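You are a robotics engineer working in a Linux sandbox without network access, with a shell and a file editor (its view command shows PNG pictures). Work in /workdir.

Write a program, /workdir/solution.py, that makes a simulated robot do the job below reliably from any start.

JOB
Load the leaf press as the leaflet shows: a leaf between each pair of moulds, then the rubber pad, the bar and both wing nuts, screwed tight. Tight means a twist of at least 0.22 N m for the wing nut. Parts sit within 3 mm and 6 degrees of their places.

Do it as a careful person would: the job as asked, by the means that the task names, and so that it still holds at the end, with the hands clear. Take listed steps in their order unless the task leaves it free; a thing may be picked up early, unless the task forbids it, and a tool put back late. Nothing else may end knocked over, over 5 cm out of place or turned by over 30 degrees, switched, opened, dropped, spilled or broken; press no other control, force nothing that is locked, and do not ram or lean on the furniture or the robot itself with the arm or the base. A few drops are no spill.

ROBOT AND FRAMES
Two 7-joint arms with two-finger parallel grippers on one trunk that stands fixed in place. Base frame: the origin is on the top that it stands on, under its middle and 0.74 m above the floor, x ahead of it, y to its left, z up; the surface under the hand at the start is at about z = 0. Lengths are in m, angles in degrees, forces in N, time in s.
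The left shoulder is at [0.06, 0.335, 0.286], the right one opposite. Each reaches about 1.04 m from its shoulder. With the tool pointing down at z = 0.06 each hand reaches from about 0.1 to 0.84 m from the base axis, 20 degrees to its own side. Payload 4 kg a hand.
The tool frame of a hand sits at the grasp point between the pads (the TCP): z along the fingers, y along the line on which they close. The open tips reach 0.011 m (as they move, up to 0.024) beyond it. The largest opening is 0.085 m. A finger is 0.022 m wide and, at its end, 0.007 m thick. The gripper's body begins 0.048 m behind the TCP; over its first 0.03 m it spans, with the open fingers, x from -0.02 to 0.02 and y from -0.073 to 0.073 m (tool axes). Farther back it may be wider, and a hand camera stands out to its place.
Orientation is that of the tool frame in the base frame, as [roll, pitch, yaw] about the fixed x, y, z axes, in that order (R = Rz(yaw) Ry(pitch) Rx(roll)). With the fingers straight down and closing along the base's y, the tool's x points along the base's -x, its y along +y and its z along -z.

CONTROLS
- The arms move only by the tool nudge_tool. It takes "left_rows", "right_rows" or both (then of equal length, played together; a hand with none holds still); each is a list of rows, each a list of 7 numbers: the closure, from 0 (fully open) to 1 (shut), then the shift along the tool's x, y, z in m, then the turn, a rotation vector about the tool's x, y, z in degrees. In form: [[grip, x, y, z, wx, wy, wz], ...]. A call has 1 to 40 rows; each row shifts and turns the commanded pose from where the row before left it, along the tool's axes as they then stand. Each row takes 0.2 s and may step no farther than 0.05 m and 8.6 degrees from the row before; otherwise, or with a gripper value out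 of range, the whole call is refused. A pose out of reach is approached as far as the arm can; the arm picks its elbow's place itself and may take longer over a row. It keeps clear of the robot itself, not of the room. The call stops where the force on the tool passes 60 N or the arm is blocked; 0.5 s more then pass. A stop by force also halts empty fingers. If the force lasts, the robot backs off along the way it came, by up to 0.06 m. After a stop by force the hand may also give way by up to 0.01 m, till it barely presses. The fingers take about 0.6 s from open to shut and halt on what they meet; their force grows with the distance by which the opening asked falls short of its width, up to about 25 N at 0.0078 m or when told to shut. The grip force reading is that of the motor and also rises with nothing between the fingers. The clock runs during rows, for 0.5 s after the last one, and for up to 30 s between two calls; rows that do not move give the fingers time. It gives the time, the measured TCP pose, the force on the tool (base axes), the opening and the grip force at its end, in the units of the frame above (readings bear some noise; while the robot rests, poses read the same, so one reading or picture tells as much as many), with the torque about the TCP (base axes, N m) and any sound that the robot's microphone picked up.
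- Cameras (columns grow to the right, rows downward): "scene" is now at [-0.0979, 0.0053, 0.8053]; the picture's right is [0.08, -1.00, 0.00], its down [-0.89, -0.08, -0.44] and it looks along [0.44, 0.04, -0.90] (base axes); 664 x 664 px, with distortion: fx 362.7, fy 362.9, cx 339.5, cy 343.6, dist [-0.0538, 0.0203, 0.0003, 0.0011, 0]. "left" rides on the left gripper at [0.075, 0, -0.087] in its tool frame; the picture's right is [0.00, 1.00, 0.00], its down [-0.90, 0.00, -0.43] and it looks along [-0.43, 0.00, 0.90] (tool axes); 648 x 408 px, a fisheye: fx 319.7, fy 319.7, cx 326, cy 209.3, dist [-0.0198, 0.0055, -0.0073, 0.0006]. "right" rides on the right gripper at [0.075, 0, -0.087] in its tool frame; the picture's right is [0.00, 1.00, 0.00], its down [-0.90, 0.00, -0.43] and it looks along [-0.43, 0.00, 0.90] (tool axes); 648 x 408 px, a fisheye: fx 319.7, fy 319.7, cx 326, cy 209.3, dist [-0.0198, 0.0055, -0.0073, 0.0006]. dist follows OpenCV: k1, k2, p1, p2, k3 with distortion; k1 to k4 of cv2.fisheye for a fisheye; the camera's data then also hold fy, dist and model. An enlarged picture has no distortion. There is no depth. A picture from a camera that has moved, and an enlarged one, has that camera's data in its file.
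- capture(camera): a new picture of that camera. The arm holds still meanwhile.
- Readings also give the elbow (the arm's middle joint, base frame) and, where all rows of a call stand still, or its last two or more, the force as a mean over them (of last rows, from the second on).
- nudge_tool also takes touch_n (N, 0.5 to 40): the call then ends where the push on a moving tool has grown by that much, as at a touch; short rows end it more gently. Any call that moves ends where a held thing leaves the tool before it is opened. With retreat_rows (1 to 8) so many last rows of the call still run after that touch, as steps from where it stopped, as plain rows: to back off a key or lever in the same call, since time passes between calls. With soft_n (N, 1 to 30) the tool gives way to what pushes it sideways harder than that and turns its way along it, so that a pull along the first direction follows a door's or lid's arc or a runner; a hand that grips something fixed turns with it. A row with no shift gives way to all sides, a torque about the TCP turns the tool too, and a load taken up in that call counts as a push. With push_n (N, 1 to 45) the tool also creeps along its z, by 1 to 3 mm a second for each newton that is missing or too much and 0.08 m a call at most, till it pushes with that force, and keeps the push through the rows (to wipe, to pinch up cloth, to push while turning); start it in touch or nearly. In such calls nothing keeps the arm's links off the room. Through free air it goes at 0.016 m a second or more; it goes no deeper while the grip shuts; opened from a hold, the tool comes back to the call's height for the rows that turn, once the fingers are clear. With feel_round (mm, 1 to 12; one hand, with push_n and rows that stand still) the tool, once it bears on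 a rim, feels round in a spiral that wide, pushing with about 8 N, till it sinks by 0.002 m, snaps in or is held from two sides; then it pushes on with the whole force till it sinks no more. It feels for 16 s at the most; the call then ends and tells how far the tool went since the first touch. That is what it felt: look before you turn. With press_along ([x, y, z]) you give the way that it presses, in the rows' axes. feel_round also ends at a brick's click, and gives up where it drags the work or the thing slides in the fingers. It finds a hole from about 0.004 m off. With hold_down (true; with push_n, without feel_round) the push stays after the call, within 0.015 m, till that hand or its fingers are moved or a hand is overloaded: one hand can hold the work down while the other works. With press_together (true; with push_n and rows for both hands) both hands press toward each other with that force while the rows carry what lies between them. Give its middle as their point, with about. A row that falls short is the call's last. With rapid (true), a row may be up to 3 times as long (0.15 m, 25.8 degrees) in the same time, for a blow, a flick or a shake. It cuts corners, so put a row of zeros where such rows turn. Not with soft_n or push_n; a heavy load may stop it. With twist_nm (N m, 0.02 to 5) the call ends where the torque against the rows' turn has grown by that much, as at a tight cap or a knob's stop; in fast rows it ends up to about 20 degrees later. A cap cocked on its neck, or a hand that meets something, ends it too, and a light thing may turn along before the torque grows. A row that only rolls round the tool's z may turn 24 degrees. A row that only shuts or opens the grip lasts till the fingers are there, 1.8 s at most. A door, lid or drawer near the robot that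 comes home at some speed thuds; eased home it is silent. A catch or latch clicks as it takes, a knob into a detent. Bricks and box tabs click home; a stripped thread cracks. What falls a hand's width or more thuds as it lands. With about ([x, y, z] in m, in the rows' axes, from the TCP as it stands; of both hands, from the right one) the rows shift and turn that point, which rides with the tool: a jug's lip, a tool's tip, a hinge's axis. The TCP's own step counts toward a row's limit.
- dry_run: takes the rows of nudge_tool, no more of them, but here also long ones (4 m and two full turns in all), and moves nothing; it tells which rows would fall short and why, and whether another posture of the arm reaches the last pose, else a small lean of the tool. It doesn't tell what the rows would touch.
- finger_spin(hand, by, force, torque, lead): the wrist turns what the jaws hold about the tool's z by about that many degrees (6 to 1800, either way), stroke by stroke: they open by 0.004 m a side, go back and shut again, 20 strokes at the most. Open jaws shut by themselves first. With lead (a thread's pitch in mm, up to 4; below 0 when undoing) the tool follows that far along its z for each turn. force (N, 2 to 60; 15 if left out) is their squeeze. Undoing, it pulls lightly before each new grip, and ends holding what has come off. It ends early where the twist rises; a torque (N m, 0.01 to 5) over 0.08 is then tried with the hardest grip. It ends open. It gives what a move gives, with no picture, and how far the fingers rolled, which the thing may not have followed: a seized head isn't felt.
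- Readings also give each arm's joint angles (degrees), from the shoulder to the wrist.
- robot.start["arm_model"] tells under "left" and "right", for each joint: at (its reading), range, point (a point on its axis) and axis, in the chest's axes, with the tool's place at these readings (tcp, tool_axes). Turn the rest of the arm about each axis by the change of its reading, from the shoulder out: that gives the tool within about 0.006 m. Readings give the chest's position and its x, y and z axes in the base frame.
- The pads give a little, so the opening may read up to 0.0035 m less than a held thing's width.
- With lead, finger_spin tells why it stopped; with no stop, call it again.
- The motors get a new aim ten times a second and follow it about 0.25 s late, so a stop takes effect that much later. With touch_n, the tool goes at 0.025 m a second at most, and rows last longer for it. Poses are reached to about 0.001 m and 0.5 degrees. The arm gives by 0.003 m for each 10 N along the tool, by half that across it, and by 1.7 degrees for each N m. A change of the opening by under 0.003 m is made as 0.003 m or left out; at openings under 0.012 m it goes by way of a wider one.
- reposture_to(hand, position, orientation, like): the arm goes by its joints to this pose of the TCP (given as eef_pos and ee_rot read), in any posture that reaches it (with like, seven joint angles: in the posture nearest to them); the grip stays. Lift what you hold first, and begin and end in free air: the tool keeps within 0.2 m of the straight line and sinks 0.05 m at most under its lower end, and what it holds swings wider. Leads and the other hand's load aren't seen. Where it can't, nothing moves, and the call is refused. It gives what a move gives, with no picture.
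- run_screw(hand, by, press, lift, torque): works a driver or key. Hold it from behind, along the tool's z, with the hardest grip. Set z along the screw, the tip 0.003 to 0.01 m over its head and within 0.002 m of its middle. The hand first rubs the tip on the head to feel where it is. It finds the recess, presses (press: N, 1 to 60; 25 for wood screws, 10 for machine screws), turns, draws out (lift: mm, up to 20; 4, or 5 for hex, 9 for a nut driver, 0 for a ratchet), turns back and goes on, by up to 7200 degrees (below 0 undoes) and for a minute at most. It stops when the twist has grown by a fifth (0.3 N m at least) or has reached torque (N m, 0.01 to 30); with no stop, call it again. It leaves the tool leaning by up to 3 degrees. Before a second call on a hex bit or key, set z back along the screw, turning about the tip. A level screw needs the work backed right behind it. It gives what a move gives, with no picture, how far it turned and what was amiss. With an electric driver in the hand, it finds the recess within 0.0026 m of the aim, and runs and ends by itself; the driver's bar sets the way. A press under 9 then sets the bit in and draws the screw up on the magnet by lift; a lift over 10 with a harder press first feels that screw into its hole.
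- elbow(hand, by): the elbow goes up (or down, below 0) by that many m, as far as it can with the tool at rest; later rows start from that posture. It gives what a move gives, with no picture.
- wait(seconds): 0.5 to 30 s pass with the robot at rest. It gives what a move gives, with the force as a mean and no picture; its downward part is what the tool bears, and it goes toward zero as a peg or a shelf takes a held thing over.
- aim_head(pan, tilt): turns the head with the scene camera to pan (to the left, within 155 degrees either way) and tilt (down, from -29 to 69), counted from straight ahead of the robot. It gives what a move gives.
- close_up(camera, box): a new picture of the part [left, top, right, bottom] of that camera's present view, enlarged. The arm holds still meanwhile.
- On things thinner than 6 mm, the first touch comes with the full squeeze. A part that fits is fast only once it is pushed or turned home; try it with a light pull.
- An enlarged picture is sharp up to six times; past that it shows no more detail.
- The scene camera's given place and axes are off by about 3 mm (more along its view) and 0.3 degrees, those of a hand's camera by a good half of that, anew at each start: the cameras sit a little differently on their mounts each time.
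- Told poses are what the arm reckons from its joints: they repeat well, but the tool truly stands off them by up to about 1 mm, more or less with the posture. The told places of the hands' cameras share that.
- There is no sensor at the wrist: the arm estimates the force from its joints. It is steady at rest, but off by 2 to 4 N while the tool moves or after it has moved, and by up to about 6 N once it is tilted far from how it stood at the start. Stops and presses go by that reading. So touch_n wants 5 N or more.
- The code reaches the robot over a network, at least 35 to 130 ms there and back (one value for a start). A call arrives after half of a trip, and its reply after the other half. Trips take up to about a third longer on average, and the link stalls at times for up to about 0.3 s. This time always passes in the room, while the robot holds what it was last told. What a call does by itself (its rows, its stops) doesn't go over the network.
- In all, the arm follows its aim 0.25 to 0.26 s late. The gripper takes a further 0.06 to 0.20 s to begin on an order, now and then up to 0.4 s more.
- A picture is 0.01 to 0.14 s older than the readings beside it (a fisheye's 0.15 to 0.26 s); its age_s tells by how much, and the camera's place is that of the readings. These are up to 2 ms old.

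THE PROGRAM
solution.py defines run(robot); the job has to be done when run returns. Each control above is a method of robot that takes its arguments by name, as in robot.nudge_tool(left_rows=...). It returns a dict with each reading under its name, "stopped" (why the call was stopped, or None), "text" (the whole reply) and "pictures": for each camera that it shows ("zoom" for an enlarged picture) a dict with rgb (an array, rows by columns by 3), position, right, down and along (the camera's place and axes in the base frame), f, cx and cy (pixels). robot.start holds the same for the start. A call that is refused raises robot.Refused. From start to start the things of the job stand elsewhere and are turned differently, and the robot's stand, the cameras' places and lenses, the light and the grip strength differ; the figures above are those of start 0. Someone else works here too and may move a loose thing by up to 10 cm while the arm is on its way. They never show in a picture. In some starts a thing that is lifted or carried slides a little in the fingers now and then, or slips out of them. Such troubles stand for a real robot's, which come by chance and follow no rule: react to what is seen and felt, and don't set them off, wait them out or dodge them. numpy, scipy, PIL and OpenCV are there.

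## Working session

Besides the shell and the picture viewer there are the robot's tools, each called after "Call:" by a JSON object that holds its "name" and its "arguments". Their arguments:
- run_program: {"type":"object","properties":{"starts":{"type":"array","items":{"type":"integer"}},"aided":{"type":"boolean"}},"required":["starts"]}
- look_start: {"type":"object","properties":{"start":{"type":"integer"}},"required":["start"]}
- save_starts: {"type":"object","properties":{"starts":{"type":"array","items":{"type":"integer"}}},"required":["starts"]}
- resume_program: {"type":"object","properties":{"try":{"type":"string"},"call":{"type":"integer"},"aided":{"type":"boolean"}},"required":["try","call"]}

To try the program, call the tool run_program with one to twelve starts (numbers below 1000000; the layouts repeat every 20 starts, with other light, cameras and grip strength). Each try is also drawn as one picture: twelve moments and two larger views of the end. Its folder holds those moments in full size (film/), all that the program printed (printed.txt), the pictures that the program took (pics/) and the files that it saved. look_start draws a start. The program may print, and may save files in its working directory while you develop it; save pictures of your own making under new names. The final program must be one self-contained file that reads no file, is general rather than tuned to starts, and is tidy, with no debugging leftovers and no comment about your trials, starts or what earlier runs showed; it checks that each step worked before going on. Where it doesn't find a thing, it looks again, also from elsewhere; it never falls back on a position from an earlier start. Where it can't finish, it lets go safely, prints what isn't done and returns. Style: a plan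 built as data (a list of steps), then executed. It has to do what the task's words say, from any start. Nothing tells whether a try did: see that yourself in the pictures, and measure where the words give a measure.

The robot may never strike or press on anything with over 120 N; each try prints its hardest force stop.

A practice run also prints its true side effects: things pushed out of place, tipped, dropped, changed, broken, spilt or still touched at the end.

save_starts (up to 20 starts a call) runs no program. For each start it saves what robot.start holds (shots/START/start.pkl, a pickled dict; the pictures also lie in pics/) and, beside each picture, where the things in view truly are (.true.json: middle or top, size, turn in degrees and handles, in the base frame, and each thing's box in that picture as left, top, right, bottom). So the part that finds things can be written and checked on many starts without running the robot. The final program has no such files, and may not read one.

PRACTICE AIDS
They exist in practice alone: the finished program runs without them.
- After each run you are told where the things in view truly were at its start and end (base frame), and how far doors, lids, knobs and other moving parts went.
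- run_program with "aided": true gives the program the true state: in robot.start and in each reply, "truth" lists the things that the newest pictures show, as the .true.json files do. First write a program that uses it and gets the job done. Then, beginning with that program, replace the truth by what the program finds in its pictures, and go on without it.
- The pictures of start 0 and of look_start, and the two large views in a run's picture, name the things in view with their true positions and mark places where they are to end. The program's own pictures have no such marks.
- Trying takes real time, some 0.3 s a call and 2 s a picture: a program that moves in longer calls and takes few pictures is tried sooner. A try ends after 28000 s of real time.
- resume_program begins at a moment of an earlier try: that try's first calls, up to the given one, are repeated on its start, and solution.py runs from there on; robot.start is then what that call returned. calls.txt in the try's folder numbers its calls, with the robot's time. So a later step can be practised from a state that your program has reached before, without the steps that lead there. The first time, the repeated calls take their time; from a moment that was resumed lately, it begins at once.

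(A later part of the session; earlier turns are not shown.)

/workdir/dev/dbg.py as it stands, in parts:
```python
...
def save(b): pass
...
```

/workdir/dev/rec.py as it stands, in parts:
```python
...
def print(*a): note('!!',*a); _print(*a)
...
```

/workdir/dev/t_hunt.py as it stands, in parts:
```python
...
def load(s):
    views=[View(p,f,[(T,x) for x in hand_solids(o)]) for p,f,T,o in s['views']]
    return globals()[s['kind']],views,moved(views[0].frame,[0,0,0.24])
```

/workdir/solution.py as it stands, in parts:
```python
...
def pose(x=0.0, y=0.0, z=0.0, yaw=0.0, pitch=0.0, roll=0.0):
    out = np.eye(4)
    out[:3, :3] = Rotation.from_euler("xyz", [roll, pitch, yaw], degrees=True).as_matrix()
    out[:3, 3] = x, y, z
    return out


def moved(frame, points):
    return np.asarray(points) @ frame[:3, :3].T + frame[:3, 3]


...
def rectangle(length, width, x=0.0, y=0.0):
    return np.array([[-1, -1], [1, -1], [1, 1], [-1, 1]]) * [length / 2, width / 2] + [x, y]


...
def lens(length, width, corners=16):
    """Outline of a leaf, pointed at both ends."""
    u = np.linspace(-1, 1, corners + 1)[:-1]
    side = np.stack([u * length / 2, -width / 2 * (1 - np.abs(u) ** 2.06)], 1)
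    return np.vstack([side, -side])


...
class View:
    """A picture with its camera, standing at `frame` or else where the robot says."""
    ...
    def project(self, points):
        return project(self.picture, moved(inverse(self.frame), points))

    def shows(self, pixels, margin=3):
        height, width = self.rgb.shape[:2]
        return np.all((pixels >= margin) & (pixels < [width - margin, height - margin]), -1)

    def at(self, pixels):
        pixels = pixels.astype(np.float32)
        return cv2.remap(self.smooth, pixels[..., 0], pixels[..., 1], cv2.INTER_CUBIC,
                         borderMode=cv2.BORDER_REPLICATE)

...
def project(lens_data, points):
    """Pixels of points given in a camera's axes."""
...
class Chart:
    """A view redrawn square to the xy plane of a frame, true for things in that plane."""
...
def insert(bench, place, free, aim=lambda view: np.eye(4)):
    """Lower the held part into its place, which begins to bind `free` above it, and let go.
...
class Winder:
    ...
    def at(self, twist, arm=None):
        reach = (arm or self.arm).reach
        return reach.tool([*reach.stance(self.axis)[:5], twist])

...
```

Call:
{"name": "run_program", "arguments": {"starts": [113,114,115,116,117,118,119,120,121,122,123,124]}}

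```text
start 113: the program ran to its end; ended at 1383 s after 861 calls; force stops 0; side effects: none; picture: runs/067_start113/film.png
truly, at the start (base frame, m): lower mould middle [0.252, 0.174, 0.011], turned -111.0 degrees; leaf blank middle [0.483, 0.268, 0.019], turned -90.0 degrees; upper mould middle [0.214, -0.312, 0.006], turned -71.0 degrees; lower mould middle [0.175, 0.275, 0.011], turned -63.0 degrees; leaf blank middle [0.483, 0.212, 0.019], turned -90.0 degrees; upper mould middle [0.201, -0.408, 0.006], turned -110.0 degrees; lower mould middle [0.384, 0.138, 0.011], turned -108.0 degrees; leaf blank middle [0.483, 0.156, 0.019], turned -90.0 degrees; upper mould middle [0.385, -0.336, 0.006], turned -88.0 degrees; lower mould middle [0.353, 0.264, 0.011], turned -99.0 degrees; leaf blank middle [0.483, 0.1, 0.019], turned -90.0 degrees; upper mould middle [0.334, -0.423, 0.006], turned -84.0 degrees; rubber pad middle [0.205, -0.046, 0.005], turned -82.0 degrees; press bar middle [0.485, -0.107, 0.008], turned -89.0 degrees; wing nut middle [0.479, -0.304, 0.012], turned 5.0 degrees; wing nut middle [0.499, -0.376, 0.012], turned -20.0 degrees
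truly, at the end (base frame, m): lower mould middle [0.339, -0.044, 0.027], turned -90.0 degrees; leaf blank middle [0.338, -0.109, 0.029], turned -90.0 degrees; upper mould middle [0.338, -0.109, 0.036], turned -90.0 degrees; lower mould middle [0.338, -0.109, 0.027], turned 90.0 degrees; leaf blank middle [0.339, -0.044, 0.029], turned -90.0 degrees; upper mould middle [0.339, -0.043, 0.036], turned -89.0 degrees; lower mould middle [0.338, 0.023, 0.027], turned -90.0 degrees; upper mould middle [0.338, 0.023, 0.036], turned -90.0 degrees; lower mould middle [0.339, -0.176, 0.027], turned -90.0 degrees; upper mould middle [0.339, -0.176, 0.036], turned -90.0 degrees; rubber pad middle [0.338, -0.076, 0.046], turned -90.0 degrees; press bar middle [0.338, -0.077, 0.059], turned -90.0 degrees; wing nut middle [0.338, 0.072, 0.078], turned -47.0 degrees; wing nut middle [0.338, -0.224, 0.078], turned 0.0 degrees; green stock box middle [0.648, 0.374, 0.029], turned -88.0 degrees; leaf rest middle [0.483, 0.184, 0.009], turned -90.0 degrees
seat lower mould 2: the lower mould is no longer where it was
put on upper mould 2: the right hand was stopped on its way
put on upper mould 3: the upper mould is not held as it should be
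The press is loaded and both wing nuts are tight.

start 114: the program ran to its end; ended at 1275 s after 773 calls; force stops 0; side effects: none; picture: runs/067_start114/film.png
truly, at the start (base frame, m): lower mould middle [0.197, 0.241, 0.011], turned -113.0 degrees; leaf blank middle [0.463, 0.419, 0.019], turned -88.0 degrees; upper mould middle [0.244, -0.223, 0.006], turned -79.0 degrees; lower mould middle [0.231, 0.362, 0.011], turned 16.0 degrees; leaf blank middle [0.465, 0.363, 0.019], turned -88.0 degrees; upper mould middle [0.205, -0.313, 0.006], turned 73.0 degrees; lower mould middle [0.31, 0.261, 0.011], turned -108.0 degrees; leaf blank middle [0.467, 0.307, 0.019], turned -88.0 degrees; upper mould middle [0.345, -0.217, 0.006], turned -98.0 degrees; lower mould middle [0.333, 0.346, 0.011], turned 113.0 degrees; leaf blank middle [0.469, 0.251, 0.019], turned -88.0 degrees; upper mould middle [0.391, -0.307, 0.006], turned -116.0 degrees; rubber pad middle [0.228, 0.026, 0.005], turned -96.0 degrees; press bar middle [0.462, -0.016, 0.008], turned -81.0 degrees; wing nut middle [0.521, -0.223, 0.012], turned -52.0 degrees; wing nut middle [0.508, -0.295, 0.01], turned -73.0 degrees
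truly, at the end (base frame, m): lower mould middle [0.339, -0.008, 0.027], turned -90.0 degrees; upper mould middle [0.337, 0.057, 0.036], turned -90.0 degrees; lower mould middle [0.338, 0.056, 0.027], turned -90.0 degrees; upper mould middle [0.339, -0.008, 0.036], turned 90.0 degrees; lower mould middle [0.339, -0.075, 0.027], turned -89.0 degrees; upper mould middle [0.339, -0.075, 0.036], turned -89.0 degrees; lower mould middle [0.339, 0.123, 0.027], turned 90.0 degrees; upper mould middle [0.338, 0.124, 0.036], turned -89.0 degrees; rubber pad middle [0.337, 0.025, 0.046], turned -90.0 degrees; press bar middle [0.338, 0.024, 0.059], turned -90.0 degrees; wing nut middle [0.338, 0.172, 0.078], turned -115.0 degrees; wing nut middle [0.338, -0.124, 0.078], turned -120.0 degrees; leaf rest middle [0.466, 0.335, 0.009], turned -88.0 degrees; leaflet middle [0.642, 0.126, 0.133], turned -88.0 degrees; green stock box middle [0.648, 0.474, 0.029], turned -88.0 degrees
The press is loaded and both wing nuts are tight.

start 115: the program ran to its end; ended at 1298 s after 840 calls; force stops 0; side effects: none; picture: runs/067_start115/film.png
truly, at the start (base frame, m): lower mould middle [0.207, 0.31, 0.011], turned -86.0 degrees; leaf blank middle [0.47, 0.418, 0.019], turned -91.0 degrees; upper mould middle [0.178, -0.158, 0.006], turned -82.0 degrees; lower mould middle [0.271, 0.455, 0.011], turned 127.0 degrees; leaf blank middle [0.469, 0.362, 0.019], turned -91.0 degrees; upper mould middle [0.22, -0.247, 0.006], turned -61.0 degrees; lower mould middle [0.357, 0.318, 0.011], turned -93.0 degrees; leaf blank middle [0.468, 0.306, 0.019], turned -91.0 degrees; upper mould middle [0.347, -0.182, 0.006], turned -103.0 degrees; lower mould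 middle [0.375, 0.442, 0.011], turned 38.0 degrees; leaf blank middle [0.467, 0.25, 0.019], turned -91.0 degrees; upper mould middle [0.348, -0.289, 0.006], turned -90.0 degrees; rubber pad middle [0.235, 0.05, 0.005], turned -86.0 degrees; press bar middle [0.446, 0.034, 0.008], turned -85.0 degrees; wing nut middle [0.562, -0.221, 0.01], turned -116.0 degrees; wing nut middle [0.455, -0.264, 0.012], turned -28.0 degrees
truly, at the end (base frame, m): lower mould middle [0.339, 0.041, 0.027], turned -90.0 degrees; upper mould middle [0.339, 0.108, 0.036], turned -90.0 degrees; lower mould middle [0.339, 0.108, 0.027], turned 90.0 degrees; upper mould middle [0.339, 0.042, 0.036], turned -90.0 degrees; lower mould middle [0.339, -0.025, 0.027], turned -90.0 degrees; upper mould middle [0.338, 0.173, 0.036], turned -90.0 degrees; lower mould middle [0.338, 0.173, 0.027], turned -90.0 degrees; upper mould middle [0.339, -0.025, 0.036], turned -90.0 degrees; rubber pad middle [0.337, 0.074, 0.046], turned -90.0 degrees; press bar middle [0.337, 0.074, 0.059], turned -90.0 degrees; wing nut middle [0.338, -0.074, 0.078], turned -150.0 degrees; wing nut middle [0.338, 0.222, 0.078], turned -82.0 degrees; leaf rest middle [0.468, 0.334, 0.009], turned -91.0 degrees; leaflet middle [0.639, 0.067, 0.133], turned -92.0 degrees; green stock box middle [0.648, 0.524, 0.029], turned -88.0 degrees
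put on upper mould 4: the right hand was stopped on its way
The press is loaded and both wing nuts are tight.

start 116: the program ran to its end; ended at 1269 s after 805 calls; force stops 0; side effects: none; picture: runs/067_start116/film.png
truly, at the start (base frame, m): lower mould middle [0.226, 0.167, 0.011], turned -52.0 degrees; leaf blank middle [0.472, 0.281, 0.019], turned -96.0 degrees; upper mould middle [0.15, -0.255, 0.006], turned -72.0 degrees; lower mould middle [0.203, 0.267, 0.011], turned -117.0 degrees; leaf blank middle [0.466, 0.225, 0.019], turned -96.0 degrees; upper mould middle [0.257, -0.341, 0.006], turned -151.0 degrees; lower mould middle [0.349, 0.148, 0.011], turned -107.0 degrees; leaf blank middle [0.461, 0.169, 0.019], turned -96.0 degrees; upper mould middle [0.36, -0.317, 0.006], turned -86.0 degrees; lower mould middle [0.355, 0.287, 0.011], turned -50.0 degrees; leaf blank middle [0.455, 0.114, 0.019], turned -96.0 degrees; upper mould middle [0.38, -0.43, 0.006], turned -76.0 degrees; rubber pad middle [0.247, -0.068, 0.005], turned -89.0 degrees; press bar middle [0.497, -0.114, 0.008], turned -91.0 degrees; wing nut middle [0.433, -0.243, 0.01], turned -66.0 degrees; wing nut middle [0.444, -0.311, 0.012], turned 24.0 degrees
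truly, at the end (base frame, m): lower mould middle [0.339, -0.043, 0.027], turned -90.0 degrees; leaf blank middle [0.338, -0.108, 0.029], turned -90.0 degrees; upper mould middle [0.337, -0.108, 0.036], turned -90.0 degrees; lower mould middle [0.337, -0.108, 0.027], turned -90.0 degrees; leaf blank middle [0.339, -0.043, 0.029], turned -90.0 degrees; upper mould middle [0.339, -0.043, 0.036], turned 90.0 degrees; lower mould middle [0.338, 0.023, 0.027], turned -91.0 degrees; leaf blank middle [0.339, -0.175, 0.029], turned -90.0 degrees; upper mould middle [0.339, -0.176, 0.036], turned -90.0 degrees; lower mould middle [0.339, -0.175, 0.027], turned -90.0 degrees; leaf blank middle [0.338, 0.023, 0.029], turned -91.0 degrees; upper mould middle [0.338, 0.023, 0.036], turned -91.0 degrees; rubber pad middle [0.338, -0.075, 0.046], turned -90.0 degrees; press bar middle [0.337, -0.076, 0.059], turned -90.0 degrees; wing nut middle [0.338, -0.224, 0.078], turned 0.0 degrees; wing nut middle [0.338, 0.072, 0.078], turned -3.0 degrees
The press is loaded and both wing nuts are tight.

start 117: the program ran to its end; ended at 1571 s after 913 calls; force stops 0; side effects: none; picture: runs/067_start117/film.png
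truly, at the start (base frame, m): lower mould middle [0.196, 0.284, 0.011], turned -82.0 degrees; leaf blank middle [0.444, 0.373, 0.019], turned -91.0 degrees; upper mould middle [0.172, -0.216, 0.006], turned -156.0 degrees; lower mould middle [0.225, 0.354, 0.011], turned -90.0 degrees; leaf blank middle [0.444, 0.317, 0.019], turned -91.0 degrees; upper mould middle [0.19, -0.347, 0.006], turned -116.0 degrees; lower mould middle [0.343, 0.249, 0.011], turned -104.0 degrees; leaf blank middle [0.443, 0.261, 0.019], turned -91.0 degrees; upper mould middle [0.351, -0.236, 0.006], turned -90.0 degrees; lower mould middle [0.328, 0.397, 0.011], turned -86.0 degrees; leaf blank middle [0.442, 0.205, 0.019], turned -91.0 degrees; upper mould middle [0.335, -0.317, 0.006], turned -64.0 degrees; rubber pad middle [0.152, 0.051, 0.005], turned -106.0 degrees; press bar middle [0.395, -0.02, 0.008], turned -84.0 degrees; wing nut middle [0.471, -0.197, 0.01], turned 177.0 degrees; wing nut middle [0.561, -0.204, 0.01], turned 134.0 degrees
truly, at the end (base frame, m): lower mould middle [0.288, -0.009, 0.027], turned -90.0 degrees; upper mould middle [0.289, 0.058, 0.036], turned 90.0 degrees; lower mould middle [0.289, 0.057, 0.027], turned -90.0 degrees; upper mould middle [0.289, -0.009, 0.036], turned -90.0 degrees; lower mould middle [0.288, 0.123, 0.027], turned -90.0 degrees; upper mould middle [0.288, 0.124, 0.036], turned -89.0 degrees; lower mould middle [0.288, -0.074, 0.027], turned -90.0 degrees; upper mould middle [0.288, -0.074, 0.036], turned 90.0 degrees; rubber pad middle [0.287, 0.024, 0.046], turned -90.0 degrees; press bar middle [0.288, 0.024, 0.059], turned -90.0 degrees; wing nut middle [0.288, 0.172, 0.078], turned 111.0 degrees; wing nut middle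 [0.288, -0.124, 0.078], turned -150.0 degrees; leaf rest middle [0.443, 0.289, 0.009], turned -91.0 degrees; green stock box middle [0.598, 0.474, 0.029], turned -88.0 degrees; leaflet middle [0.596, 0.06, 0.133], turned -92.0 degrees
put on the right wing nut: the wing nut is not held as it should be
The press is loaded and both wing nuts are tight.

start 118: the program ran to its end; ended at 1451 s after 877 calls; force stops 0; side effects: none; picture: runs/067_start118/film.png
truly, at the start (base frame, m): lower mould middle [0.249, 0.144, 0.011], turned 119.0 degrees; leaf blank middle [0.486, 0.254, 0.019], turned -90.0 degrees; upper mould middle [0.174, -0.287, 0.006], turned -80.0 degrees; lower mould middle [0.138, 0.24, 0.011], turned -83.0 degrees; leaf blank middle [0.486, 0.198, 0.019], turned -90.0 degrees; upper mould middle [0.268, -0.363, 0.006], turned -87.0 degrees; lower mould middle [0.37, 0.176, 0.011], turned -86.0 degrees; leaf blank middle [0.486, 0.142, 0.019], turned -90.0 degrees; upper mould middle [0.382, -0.314, 0.006], turned -74.0 degrees; lower mould middle [0.385, 0.293, 0.011], turned -66.0 degrees; leaf blank middle [0.487, 0.086, 0.019], turned -90.0 degrees; upper mould middle [0.319, -0.451, 0.006], turned -8.0 degrees; rubber pad middle [0.229, -0.077, 0.005], turned -85.0 degrees; press bar middle [0.491, -0.157, 0.008], turned -93.0 degrees; wing nut middle [0.388, -0.446, 0.01], turned -108.0 degrees; wing nut middle [0.576, -0.34, 0.012], turned 40.0 degrees
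truly, at the end (base frame, m): lower mould middle [0.339, -0.043, 0.027], turned 90.0 degrees; leaf blank middle [0.338, -0.108, 0.029], turned -89.0 degrees; upper mould middle [0.338, -0.108, 0.036], turned -90.0 degrees; lower mould middle [0.338, -0.109, 0.027], turned 90.0 degrees; leaf blank middle [0.338, -0.176, 0.029], turned -90.0 degrees; upper mould middle [0.339, -0.043, 0.036], turned -90.0 degrees; lower mould middle [0.337, -0.175, 0.027], turned -90.0 degrees; leaf blank middle [0.339, -0.044, 0.029], turned -89.0 degrees; upper mould middle [0.339, 0.024, 0.036], turned -89.0 degrees; lower mould middle [0.338, 0.023, 0.027], turned -89.0 degrees; leaf blank middle [0.339, 0.022, 0.029], turned -86.0 degrees; upper mould middle [0.337, -0.175, 0.036], turned 90.0 degrees; rubber pad middle [0.337, -0.076, 0.046], turned -90.0 degrees; press bar middle [0.338, -0.075, 0.059], turned -90.0 degrees; wing nut middle [0.338, -0.224, 0.078], turned -150.0 degrees; wing nut middle [0.338, 0.072, 0.078], turned -30.0 degrees
seat lower mould 2: the lower mould is not held as it should be
seat lower mould 4: the left hand was stopped on its way
The press is loaded and both wing nuts are tight.

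start 119: the program ran to its end; ended at 1699 s after 1049 calls; force stops 0; side effects: none; picture: runs/067_start119/film.png
truly, at the start (base frame, m): lower mould middle [0.143, 0.089, 0.011], turned -89.0 degrees; leaf blank middle [0.483, 0.268, 0.019], turned -90.0 degrees; upper mould middle [0.207, -0.329, 0.006], turned -65.0 degrees; lower mould middle [0.145, 0.171, 0.011], turned -71.0 degrees; leaf blank middle [0.483, 0.212, 0.019], turned -90.0 degrees; upper mould middle [0.183, -0.417, 0.006], turned -94.0 degrees; lower mould middle [0.393, 0.176, 0.011], turned -84.0 degrees; leaf blank middle [0.483, 0.156, 0.019], turned -90.0 degrees; upper mould middle [0.343, -0.32, 0.006], turned -87.0 degrees; lower mould middle [0.276, 0.199, 0.011], turned -93.0 degrees; leaf blank middle [0.483, 0.1, 0.019], turned -90.0 degrees; upper mould middle [0.323, -0.449, 0.006], turned -70.0 degrees; rubber pad middle [0.247, -0.103, 0.005], turned -89.0 degrees; press bar middle [0.465, -0.132, 0.008], turned -89.0 degrees; wing nut middle [0.504, -0.356, 0.01], turned 174.0 degrees; wing nut middle [0.424, -0.503, 0.01], turned -111.0 degrees
truly, at the end (base frame, m): lower mould middle [0.338, -0.175, 0.027], turned -90.0 degrees; upper mould middle [0.339, -0.044, 0.036], turned -90.0 degrees; lower mould middle [0.338, -0.11, 0.027], turned 90.0 degrees; upper mould middle [0.337, -0.11, 0.036], turned -90.0 degrees; lower mould middle [0.338, 0.023, 0.027], turned -89.0 degrees; upper mould middle [0.339, -0.175, 0.036], turned -90.0 degrees; lower mould middle [0.339, -0.043, 0.027], turned -90.0 degrees; upper mould middle [0.338, 0.023, 0.036], turned 90.0 degrees; rubber pad middle [0.338, -0.075, 0.046], turned -90.0 degrees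; press bar middle [0.337, -0.075, 0.059], turned -90.0 degrees; wing nut middle [0.338, 0.072, 0.078], turned 97.0 degrees; wing nut middle [0.338, -0.224, 0.078], turned 0.0 degrees; green stock box middle [0.648, 0.374, 0.029], turned -88.0 degrees; leaf rest middle [0.483, 0.184, 0.009], turned -90.0 degrees
put on upper mould 1: the right hand was stopped on its way
put on upper mould 3: the upper mould is not held as it should be
put on the right wing nut: the wing nut is not held as it should be
put on the right wing nut: the wing nut has been moved
The press is loaded and both wing nuts are tight.

start 120: the program ran to its end; ended at 1259 s after 801 calls; force stops 0; side effects: none; picture: runs/067_start120/film.png
truly, at the start (base frame, m): lower mould middle [0.224, 0.271, 0.011], turned -52.0 degrees; leaf blank middle [0.488, 0.383, 0.019], turned -89.0 degrees; upper mould middle [0.229, -0.201, 0.006], turned -118.0 degrees; lower mould middle [0.215, 0.387, 0.011], turned -84.0 degrees; leaf blank middle [0.488, 0.327, 0.019], turned -89.0 degrees; upper mould middle [0.206, -0.334, 0.006], turned -117.0 degrees; lower mould middle [0.409, 0.244, 0.011], turned 3.0 degrees; leaf blank middle [0.489, 0.271, 0.019], turned -89.0 degrees; upper mould middle [0.411, -0.197, 0.006], turned 178.0 degrees; lower mould middle [0.347, 0.387, 0.011], turned -85.0 degrees; leaf blank middle [0.489, 0.215, 0.019], turned -89.0 degrees; upper mould middle [0.355, -0.298, 0.006], turned -96.0 degrees; rubber pad middle [0.185, 0.028, 0.005], turned -104.0 degrees; press bar middle [0.494, -0.012, 0.008], turned -88.0 degrees; wing nut middle [0.516, -0.23, 0.012], turned -37.0 degrees; wing nut middle [0.44, -0.359, 0.01], turned 61.0 degrees
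truly, at the end (base frame, m): lower mould middle [0.338, 0.057, 0.027], turned -91.0 degrees; upper mould middle [0.338, 0.057, 0.036], turned -90.0 degrees; lower mould middle [0.339, -0.009, 0.027], turned -90.0 degrees; upper mould middle [0.339, -0.009, 0.036], turned -90.0 degrees; lower mould middle [0.338, 0.122, 0.027], turned -90.0 degrees; upper mould middle [0.338, 0.123, 0.036], turned -90.0 degrees; lower mould middle [0.338, -0.075, 0.027], turned -91.0 degrees; upper mould middle [0.338, -0.075, 0.036], turned -90.0 degrees; rubber pad middle [0.339, 0.024, 0.046], turned -90.0 degrees; press bar middle [0.337, 0.023, 0.059], turned -90.0 degrees; wing nut middle [0.338, 0.172, 0.078], turned -125.0 degrees; wing nut middle [0.338, -0.124, 0.078], turned 30.0 degrees; leaf rest middle [0.489, 0.299, 0.009], turned -89.0 degrees; green stock box middle [0.648, 0.474, 0.029], turned -88.0 degrees; leaflet middle [0.642, 0.024, 0.133], turned -90.0 degrees
The press is loaded and both wing nuts are tight.

start 121: the program ran to its end; ended at 1369 s after 836 calls; force stops 0; side effects: none; picture: runs/067_start121/film.png
truly, at the start (base frame, m): lower mould middle [0.274, 0.178, 0.011], turned -80.0 degrees; leaf blank middle [0.468, 0.285, 0.019], turned -86.0 degrees; upper mould middle [0.179, -0.3, 0.006], turned -100.0 degrees; lower mould middle [0.252, 0.315, 0.011], turned 19.0 degrees; leaf blank middle [0.472, 0.229, 0.019], turned -86.0 degrees; upper mould middle [0.216, -0.423, 0.006], turned 79.0 degrees; lower mould middle [0.38, 0.164, 0.011], turned -93.0 degrees; leaf blank middle [0.477, 0.174, 0.019], turned -86.0 degrees; upper mould middle [0.321, -0.309, 0.006], turned -85.0 degrees; lower mould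 middle [0.374, 0.244, 0.011], turned -93.0 degrees; leaf blank middle [0.481, 0.118, 0.019], turned -86.0 degrees; upper mould middle [0.39, -0.417, 0.006], turned -104.0 degrees; rubber pad middle [0.212, -0.052, 0.005], turned -85.0 degrees; press bar middle [0.452, -0.11, 0.008], turned -97.0 degrees; wing nut middle [0.421, -0.341, 0.012], turned -37.0 degrees; wing nut middle [0.551, -0.357, 0.012], turned 36.0 degrees
truly, at the end (base frame, m): lower mould middle [0.338, -0.042, 0.027], turned -90.0 degrees; upper mould middle [0.339, -0.11, 0.036], turned -89.0 degrees; lower mould middle [0.339, -0.11, 0.027], turned 90.0 degrees; upper mould middle [0.338, -0.042, 0.036], turned 90.0 degrees; lower mould middle [0.337, -0.175, 0.027], turned -90.0 degrees; upper mould middle [0.337, -0.176, 0.036], turned 90.0 degrees; lower mould middle [0.338, 0.023, 0.027], turned -89.0 degrees; upper mould middle [0.338, 0.024, 0.036], turned -89.0 degrees; rubber pad middle [0.337, -0.077, 0.046], turned -90.0 degrees; press bar middle [0.337, -0.076, 0.059], turned -90.0 degrees; wing nut middle [0.338, -0.224, 0.078], turned 0.0 degrees; wing nut middle [0.338, 0.072, 0.078], turned -8.0 degrees; green stock box middle [0.648, 0.374, 0.029], turned -88.0 degrees; leaf rest middle [0.474, 0.201, 0.009], turned -86.0 degrees; leaflet middle [0.632, -0.094, 0.133], turned -89.0 degrees
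seat lower mould 1: the lower mould is not held as it should be
put on the left wing nut: the right hand was stopped on its way
The press is loaded and both wing nuts are tight.

start 122: the program ran to its end; ended at 1302 s after 839 calls; force stops 0; side effects: none; picture: runs/067_start122/film.png
truly, at the start (base frame, m): lower mould middle [0.218, 0.324, 0.011], turned -87.0 degrees; leaf blank middle [0.433, 0.418, 0.019], turned -90.0 degrees; upper mould middle [0.118, -0.159, 0.006], turned -27.0 degrees; lower mould middle [0.186, 0.432, 0.011], turned -92.0 degrees; leaf blank middle [0.433, 0.362, 0.019], turned -90.0 degrees; upper mould middle [0.225, -0.191, 0.006], turned -51.0 degrees; lower mould middle [0.33, 0.332, 0.011], turned -104.0 degrees; leaf blank middle [0.433, 0.306, 0.019], turned -90.0 degrees; upper mould middle [0.331, -0.186, 0.006], turned -86.0 degrees; lower mould middle [0.34, 0.427, 0.011], turned -71.0 degrees; leaf blank middle [0.433, 0.25, 0.019], turned -90.0 degrees; upper mould middle [0.263, -0.29, 0.006], turned -71.0 degrees; rubber pad middle [0.16, 0.121, 0.005], turned -77.0 degrees; press bar middle [0.397, 0.036, 0.008], turned -96.0 degrees; wing nut middle [0.47, -0.218, 0.012], turned 12.0 degrees; wing nut middle [0.345, -0.299, 0.01], turned 94.0 degrees
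truly, at the end (base frame, m): lower mould middle [0.289, 0.107, 0.027], turned -89.0 degrees; upper mould middle [0.288, 0.107, 0.036], turned -89.0 degrees; lower mould middle [0.288, 0.041, 0.027], turned -90.0 degrees; upper mould middle [0.288, -0.025, 0.036], turned -90.0 degrees; lower mould middle [0.288, -0.025, 0.027], turned -90.0 degrees; upper mould middle [0.288, 0.174, 0.036], turned -90.0 degrees; lower mould middle [0.288, 0.173, 0.027], turned -90.0 degrees; upper mould middle [0.288, 0.041, 0.036], turned -90.0 degrees; rubber pad middle [0.288, 0.073, 0.046], turned -90.0 degrees; press bar middle [0.287, 0.073, 0.059], turned -90.0 degrees; wing nut middle [0.288, 0.222, 0.078], turned -36.0 degrees; wing nut middle [0.288, -0.074, 0.078], turned -150.0 degrees; leaf rest middle [0.433, 0.334, 0.009], turned -90.0 degrees; green stock box middle [0.598, 0.524, 0.029], turned -88.0 degrees; leaflet middle [0.584, 0.066, 0.133], turned -90.0 degrees; brown stock box middle [0.612, -0.7, 0.029], turned -91.0 degrees
The press is loaded and both wing nuts are tight.

start 123: the program ran to its end; ended at 1223 s after 776 calls; force stops 0; side effects: none; picture: runs/067_start123/film.png
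truly, at the start (base frame, m): lower mould middle [0.259, 0.136, 0.011], turned -91.0 degrees; leaf blank middle [0.462, 0.229, 0.019], turned -85.0 degrees; upper mould middle [0.224, -0.321, 0.006], turned -81.0 degrees; lower mould middle [0.144, 0.195, 0.011], turned -117.0 degrees; leaf blank middle [0.467, 0.173, 0.019], turned -85.0 degrees; upper mould middle [0.225, -0.405, 0.006], turned 1.0 degrees; lower mould middle [0.361, 0.158, 0.011], turned -98.0 degrees; leaf blank middle [0.471, 0.117, 0.019], turned -85.0 degrees; upper mould middle [0.325, -0.323, 0.006], turned -92.0 degrees; lower mould middle [0.272, 0.293, 0.011], turned -98.0 degrees; leaf blank middle [0.476, 0.061, 0.019], turned -85.0 degrees; upper mould middle [0.328, -0.449, 0.006], turned -110.0 degrees; rubber pad middle [0.186, -0.074, 0.005], turned -103.0 degrees; press bar middle [0.474, -0.15, 0.008], turned -91.0 degrees; wing nut middle [0.42, -0.374, 0.012], turned -46.0 degrees; wing nut middle [0.42, -0.476, 0.01], turned 2.0 degrees
truly, at the end (base frame, m): lower mould middle [0.338, -0.176, 0.027], turned -90.0 degrees; leaf blank middle [0.339, -0.107, 0.029], turned -90.0 degrees; upper mould middle [0.338, -0.109, 0.036], turned -90.0 degrees; lower mould middle [0.339, -0.109, 0.027], turned -90.0 degrees; leaf blank middle [0.338, -0.043, 0.029], turned -89.0 degrees; upper mould middle [0.338, -0.175, 0.036], turned 90.0 degrees; lower mould middle [0.338, 0.023, 0.027], turned -90.0 degrees; leaf blank middle [0.338, -0.176, 0.029], turned -90.0 degrees; upper mould middle [0.337, -0.043, 0.036], turned -90.0 degrees; lower mould middle [0.338, -0.043, 0.027], turned -90.0 degrees; leaf blank middle [0.338, 0.024, 0.029], turned -91.0 degrees; upper mould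 middle [0.338, 0.023, 0.036], turned -90.0 degrees; rubber pad middle [0.338, -0.075, 0.046], turned -90.0 degrees; press bar middle [0.337, -0.076, 0.059], turned -90.0 degrees; wing nut middle [0.338, 0.072, 0.078], turned -87.0 degrees; wing nut middle [0.338, -0.224, 0.078], turned 30.0 degrees
The press is loaded and both wing nuts are tight.

start 124: the program ran to its end; ended at 1223 s after 778 calls; force stops 0; side effects: none; picture: runs/067_start124/film.png
truly, at the start (base frame, m): lower mould middle [0.182, 0.134, 0.011], turned -93.0 degrees; leaf blank middle [0.473, 0.269, 0.019], turned -87.0 degrees; upper mould middle [0.164, -0.287, 0.006], turned -105.0 degrees; lower mould middle [0.239, 0.218, 0.011], turned -72.0 degrees; leaf blank middle [0.476, 0.213, 0.019], turned -87.0 degrees; upper mould middle [0.269, -0.435, 0.006], turned 115.0 degrees; lower mould middle [0.382, 0.171, 0.011], turned -83.0 degrees; leaf blank middle [0.478, 0.157, 0.019], turned -87.0 degrees; upper mould middle [0.344, -0.323, 0.006], turned -88.0 degrees; lower mould middle [0.336, 0.306, 0.011], turned -115.0 degrees; leaf blank middle [0.481, 0.101, 0.019], turned -87.0 degrees; upper mould middle [0.381, -0.417, 0.006], turned -77.0 degrees; rubber pad middle [0.181, -0.079, 0.005], turned -110.0 degrees; press bar middle [0.476, -0.135, 0.008], turned -98.0 degrees; wing nut middle [0.485, -0.342, 0.012], turned -10.0 degrees; wing nut middle [0.567, -0.365, 0.012], turned -2.0 degrees
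truly, at the end (base frame, m): lower mould middle [0.338, -0.044, 0.027], turned -90.0 degrees; leaf blank middle [0.339, -0.108, 0.029], turned -90.0 degrees; upper mould middle [0.338, -0.108, 0.036], turned -90.0 degrees; lower mould middle [0.338, -0.108, 0.027], turned 90.0 degrees; leaf blank middle [0.339, -0.044, 0.029], turned -90.0 degrees; upper mould middle [0.339, -0.043, 0.036], turned -90.0 degrees; lower mould middle [0.338, 0.022, 0.027], turned -90.0 degrees; leaf blank middle [0.339, 0.024, 0.029], turned -89.0 degrees; upper mould middle [0.337, -0.176, 0.036], turned -90.0 degrees; lower mould middle [0.337, -0.176, 0.027], turned 90.0 degrees; leaf blank middle [0.337, -0.177, 0.029], turned -89.0 degrees; upper mould middle [0.338, 0.023, 0.036], turned -90.0 degrees; rubber pad middle [0.338, -0.076, 0.046], turned -90.0 degrees; press bar middle [0.337, -0.076, 0.059], turned -90.0 degrees; wing nut middle [0.338, 0.072, 0.078], turned -57.0 degrees; wing nut middle [0.338, -0.224, 0.078], turned 30.0 degrees
The press is loaded and both wing nuts are tight.
```

View /workdir/runs/067_start119/film.png

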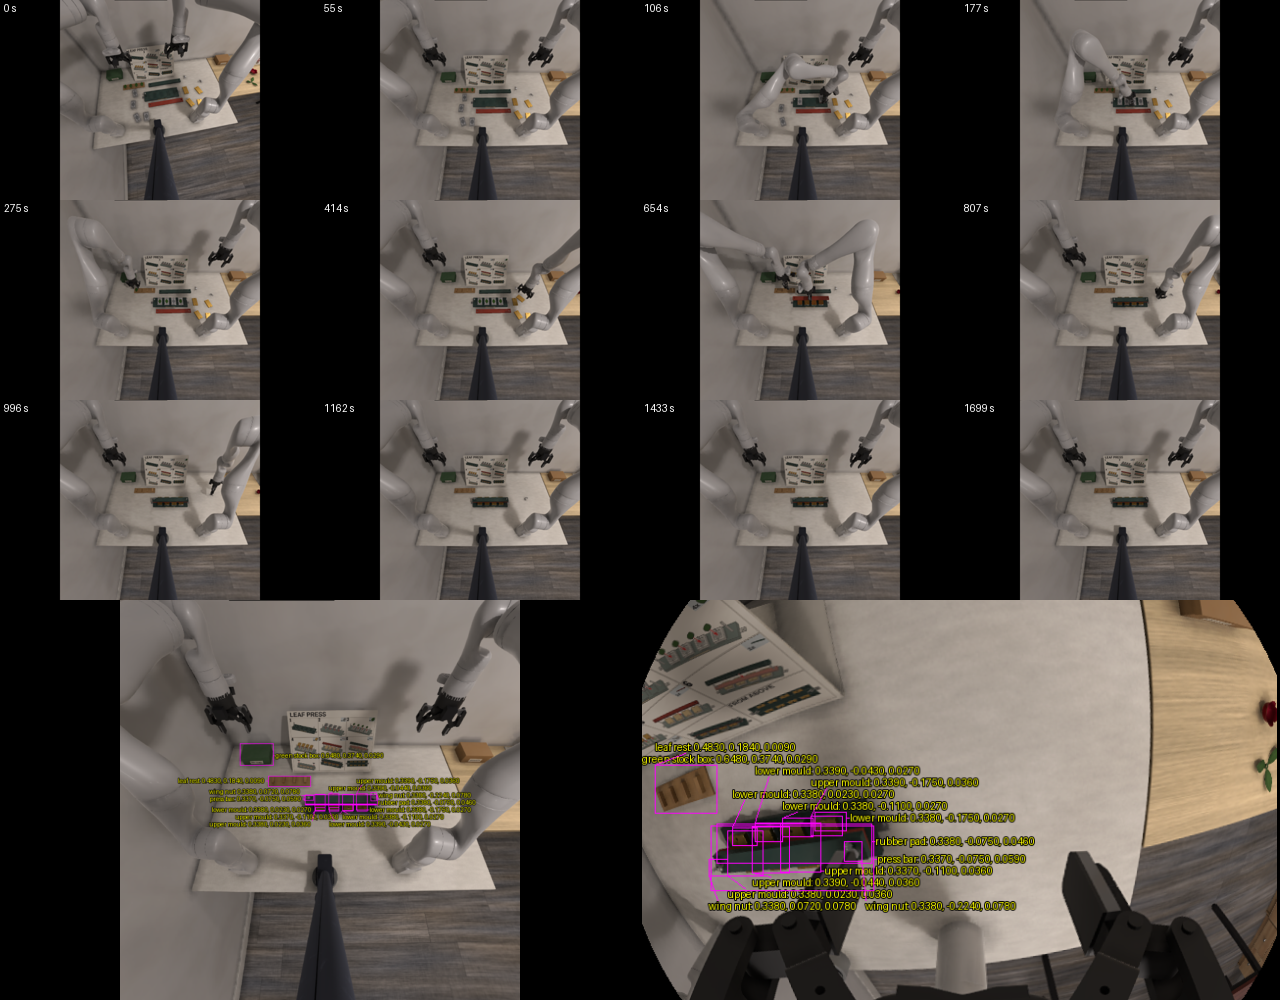

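```bash
cd /workdir; ls runs/067_start119 runs/067_start119/film; ls runs/067_start119/pics | head; head -20 runs/067_start119/calls.txt; cat dev/calls.py
```

```text
runs/067_start119:
calls.txt
film
film.png
pics
printed.txt
solution.py

runs/067_start119/film:
00_0s.png
01_55s.png
02_106s.png
03_177s.png
04_275s.png
05_414s.png
06_654s.png
07_807s.png
08_996s.png
09_1162s.png
10_1433s.png
11_1699s.png
000_left.json
000_left.png
000_right.json
000_right.png
000_scene.json
000_scene.png
004_zoom.json
004_zoom.png
008_zoom.json
008_zoom.png
1 8.3 s reposture_to
2 9.4 s wait
3 9.5 s close_up
4 17.6 s reposture_to
5 18.6 s wait
6 18.7 s close_up
7 20.1 s aim_head
8 20.2 s capture
9 25.1 s nudge_tool
10 26.1 s wait
11 26.2 s close_up
12 30.2 s nudge_tool
13 31.3 s wait
14 31.3 s close_up
15 43.5 s nudge_tool
16 44.5 s wait
17 44.6 s capture
18 44.7 s close_up
19 44.8 s close_up
20 44.9 s capture
exec(open('/workdir/dev/dbg.py').read())
R=Rec(sys.argv[1]); a,b=int(sys.argv[2]),int(sys.argv[3])
for i in range(a,min(b+1,len(R.calls))):
    n,k,o=R.calls[i]
    if isinstance(o,str): print(i,n,'REFUSED',o[:150]); continue
    h='left' if 'left_rows' in k or k.get('hand')=='left' or k.get('camera')=='left' else 'right' if 'right_rows' in k or k.get('hand')=='right' or k.get('camera')=='right' else h if 'h' in dir() else 'left'
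    st=R.state(i); extra=''
    if n=='nudge_tool':
        T=R.tool(i-1,h)
        for r in k[h+'_rows']:
            S=np.eye(4); S[:3,3]=r[1:4]; S[:3,:3]=Rotation.from_rotvec(r[4:],degrees=True).as_matrix(); T=T@S
        extra='n%d g%.2f aim %s %s'%(len(k[h+'_rows']),r[0],fmt(T@DOWN),{x:y for x,y in k.items() if 'rows' not in x and x!='press_along'})
    print(i,n[:7],h[0],fmt(tool(st,h)@DOWN),'o%.1f'%(st[h+'_opening']*1e3),'gf%.0f'%st[h+'_grip_force'],st[h+'_ft_force'],'tz%.2f'%st[h+'_torque'][2],extra,(o.get('stopped') or '')[:60])
```

```bash
cd /workdir && cat runs/067_start119/pics/004_zoom.json | head -50; ls runs/067_start119/pics | grep png | wc -l; ls runs/067_start119/pics | grep png | tr '\n' ' '; cat runs/067_start119/printed.txt; python3 - <<'P'
from PIL import Image, ImageDraw
import glob
ims=[]
for s in range(113,125):
    f=sorted(glob.glob(f'runs/067_start{s}/film/*.png'))[-1]
    im=Image.open(f).convert('RGB'); print(im.size)
    w,h=im.size
    im=im.crop((int(w*.14),int(h*.2),int(w*.96),int(h*.74))).resize((544,358),Image.LANCZOS)
    ImageDraw.Draw(im).text((4,4),str(s),fill=(255,255,0)); ims.append(im)
m=Image.new('RGB',(544*3,358*4))
for i,im in enumerate(ims): m.paste(im,(i%3*544,i//3*358))
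m.save('pics/ends_067.png')
P
```

```text
{"position": [0.5553, 0.3307, 0.4239], "right": [0.0002, -1.0, 0.0026], "down": [-0.9014, 0.001, 0.4331], "along": [-0.4331, -0.0025, -0.9014], "f": 501.5, "cx": 323.8, "cy": 138.9, "age_s": 0.171}149
000_left.png 000_right.png 000_scene.png 004_zoom.png 008_zoom.png 010_scene.png 014_zoom.png 018_zoom.png 022_scene.png 023_zoom.png 024_zoom.png 025_left.png 026_right.png 027_zoom.png 029_zoom.png 033_zoom.png 039_zoom.png 046_zoom.png 056_zoom.png 060_zoom.png 065_zoom.png 072_zoom.png 081_zoom.png 085_zoom.png 089_zoom.png 097_zoom.png 104_zoom.png 1059_zoom.png 1068_zoom.png 107_zoom.png 1100_zoom.png 113_zoom.png 120_zoom.png 133_zoom.png 137_zoom.png 142_zoom.png 149_zoom.png 158_zoom.png 161_zoom.png 166_zoom.png 172_zoom.png 182_zoom.png 185_zoom.png 191_zoom.png 197_zoom.png 204_zoom.png 207_zoom.png 214_zoom.png 220_zoom.png 233_zoom.png 254_zoom.png 258_zoom.png 267_zoom.png 283_scene.png 284_zoom.png 285_zoom.png 286_left.png 287_right.png 288_zoom.png 289_zoom.png 292_zoom.png 296_zoom.png 300_zoom.png 305_zoom.png 311_zoom.png 320_zoom.png 323_zoom.png 330_zoom.png 337_zoom.png 343_zoom.png 346_zoom.png 356_zoom.png 372_scene.png 373_zoom.png 374_zoom.png 375_left.png 376_right.png 377_zoom.png 378_zoom.png 381_zoom.png 384_zoom.png 388_zoom.png 394_zoom.png 400_zoom.png 406_zoom.png 410_zoom.png 419_zoom.png 425_zoom.png 432_zoom.png 436_right.png 441_right.png 449_zoom.png 452_right.png 453_zoom.png 462_right.png 468_right.png 473_right.png 483_right.png 491_zoom.png 494_right.png 495_zoom.png 501_right.png 508_right.png 513_zoom.png 516_zoom.png 525_zoom.png 541_zoom.png 544_zoom.png 553_zoom.png 560_zoom.png 572_zoom.png 655_zoom.png 665_zoom.png 668_zoom.png 674_zoom.png 688_zoom.png 691_zoom.png 699_zoom.png 715_scene.png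 716_zoom.png 717_zoom.png 718_left.png 719_right.png 720_zoom.png 723_zoom.png 726_zoom.png 729_zoom.png 733_zoom.png 742_zoom.png 755_scene.png 756_zoom.png 757_zoom.png 758_left.png 759_right.png 760_zoom.png 763_zoom.png 766_zoom.png 769_zoom.png 772_zoom.png 778_zoom.png 793_zoom.png 796_zoom.png 800_zoom.png 806_zoom.png 819_zoom.png 896_zoom.png 906_zoom.png 991_zoom.png 998_zoom.png put on upper mould 1: the right hand was stopped on its way
put on upper mould 3: the upper mould is not held as it should be
put on the right wing nut: the wing nut is not held as it should be
put on the right wing nut: the wing nut has been moved
The press is loaded and both wing nuts are tight.
(640, 400)
(640, 400)
(640, 400)
(640, 400)
(640, 400)
(640, 400)
(640, 400)
(640, 400)
(640, 400)
(640, 400)
(640, 400)
(640, 400)
```

View /workdir/pics/ends_067.png

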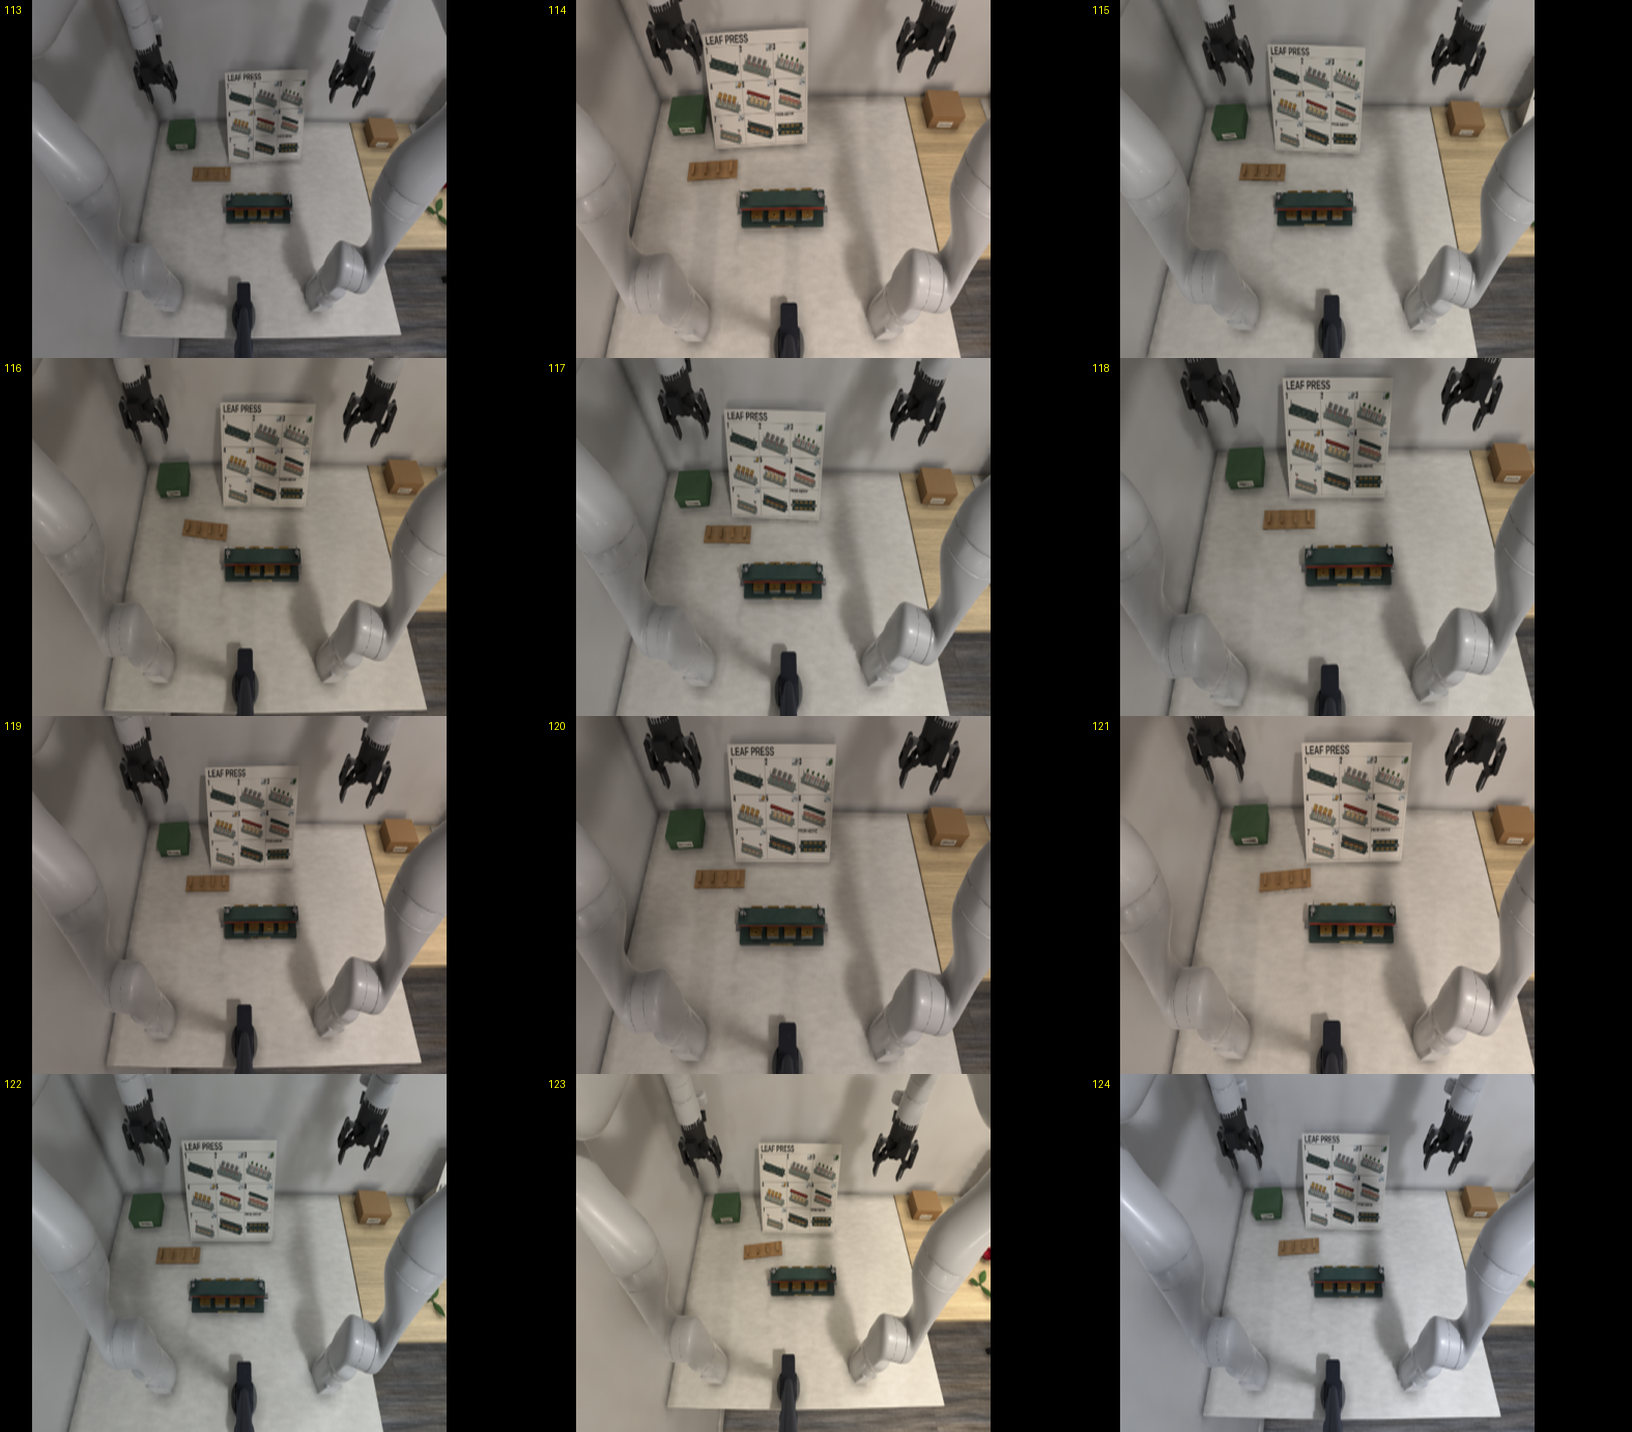

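```bash
cd /workdir && cat > /tmp/leafcheck.py <<'P'
import sys,glob,json,re
sys.path.insert(0,'/workdir')
import numpy as np, cv2
from PIL import Image, ImageDraw
import solution as S
C={113:(.338,-.076),114:(.338,.024),115:(.338,.074),116:(.338,-.076),117:(.288,.024),118:(.338,-.076),119:(.338,-.076),120:(.338,.024),121:(.338,-.076),122:(.288,.074),123:(.338,-.076),124:(.338,-.076)}
W,H=200,124
m=Image.new('RGB',(W*8,H*6))
for i,(s,(x,y)) in enumerate(C.items()):
    fs=sorted(glob.glob(f'runs/067_start{s}/pics/*_zoom.png'),key=lambda f:int(re.findall(r'(\d+)_zoom',f)[0]))
    views=[]
    for f in fs:
        d=json.load(open(f[:-3]+'json'))
        if d['position'][2]>0.4: continue
        d['rgb']=np.array(Image.open(f).convert('RGB')); views.append((f,S.View(d)))
    for j,dy in enumerate(S.SEAT_Y):
        fr=S.pose(x,y+dy,0.0295); last=None
        pts=S.moved(fr,np.c_[np.vstack([S.lens(.04,.02,6),[[0,0]]]),np.zeros(13)])
        for f,v in views:
            if not v.shows(v.project(S.moved(fr,np.c_[S.rectangle(.056,.034),np.zeros(4)]))).all() or np.linalg.norm(v.eye-fr[:3,3])>.24: continue
            c=v.at(v.project(pts)[None])[0]
            if ((c[:,1]>1.15*c[:,0])&(c[:,1]>1.3*c[:,2])).mean()>.8: last=(f,v)
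        if last is None: print(s,j,'none'); continue
        ch=S.Chart(last[1],fr,(0.04,0.0248),0.0004)
        im=Image.fromarray(np.clip(ch.rgb*1.4,0,255).astype(np.uint8).transpose(1,0,2)).resize((W,H))
        ImageDraw.Draw(im).text((2,2),f"{s} seat{j+1} #{re.findall(r'([0-9]+)_zoom',last[0])[0]}",fill=(255,255,0))
        m.paste(im,((i%2*4+j)*W,i//2*H))
m.save('pics/leaves_067.png')
P
python3 /tmp/leafcheck.py; rm -rf __pycache__
```

```text
120 0 none
```

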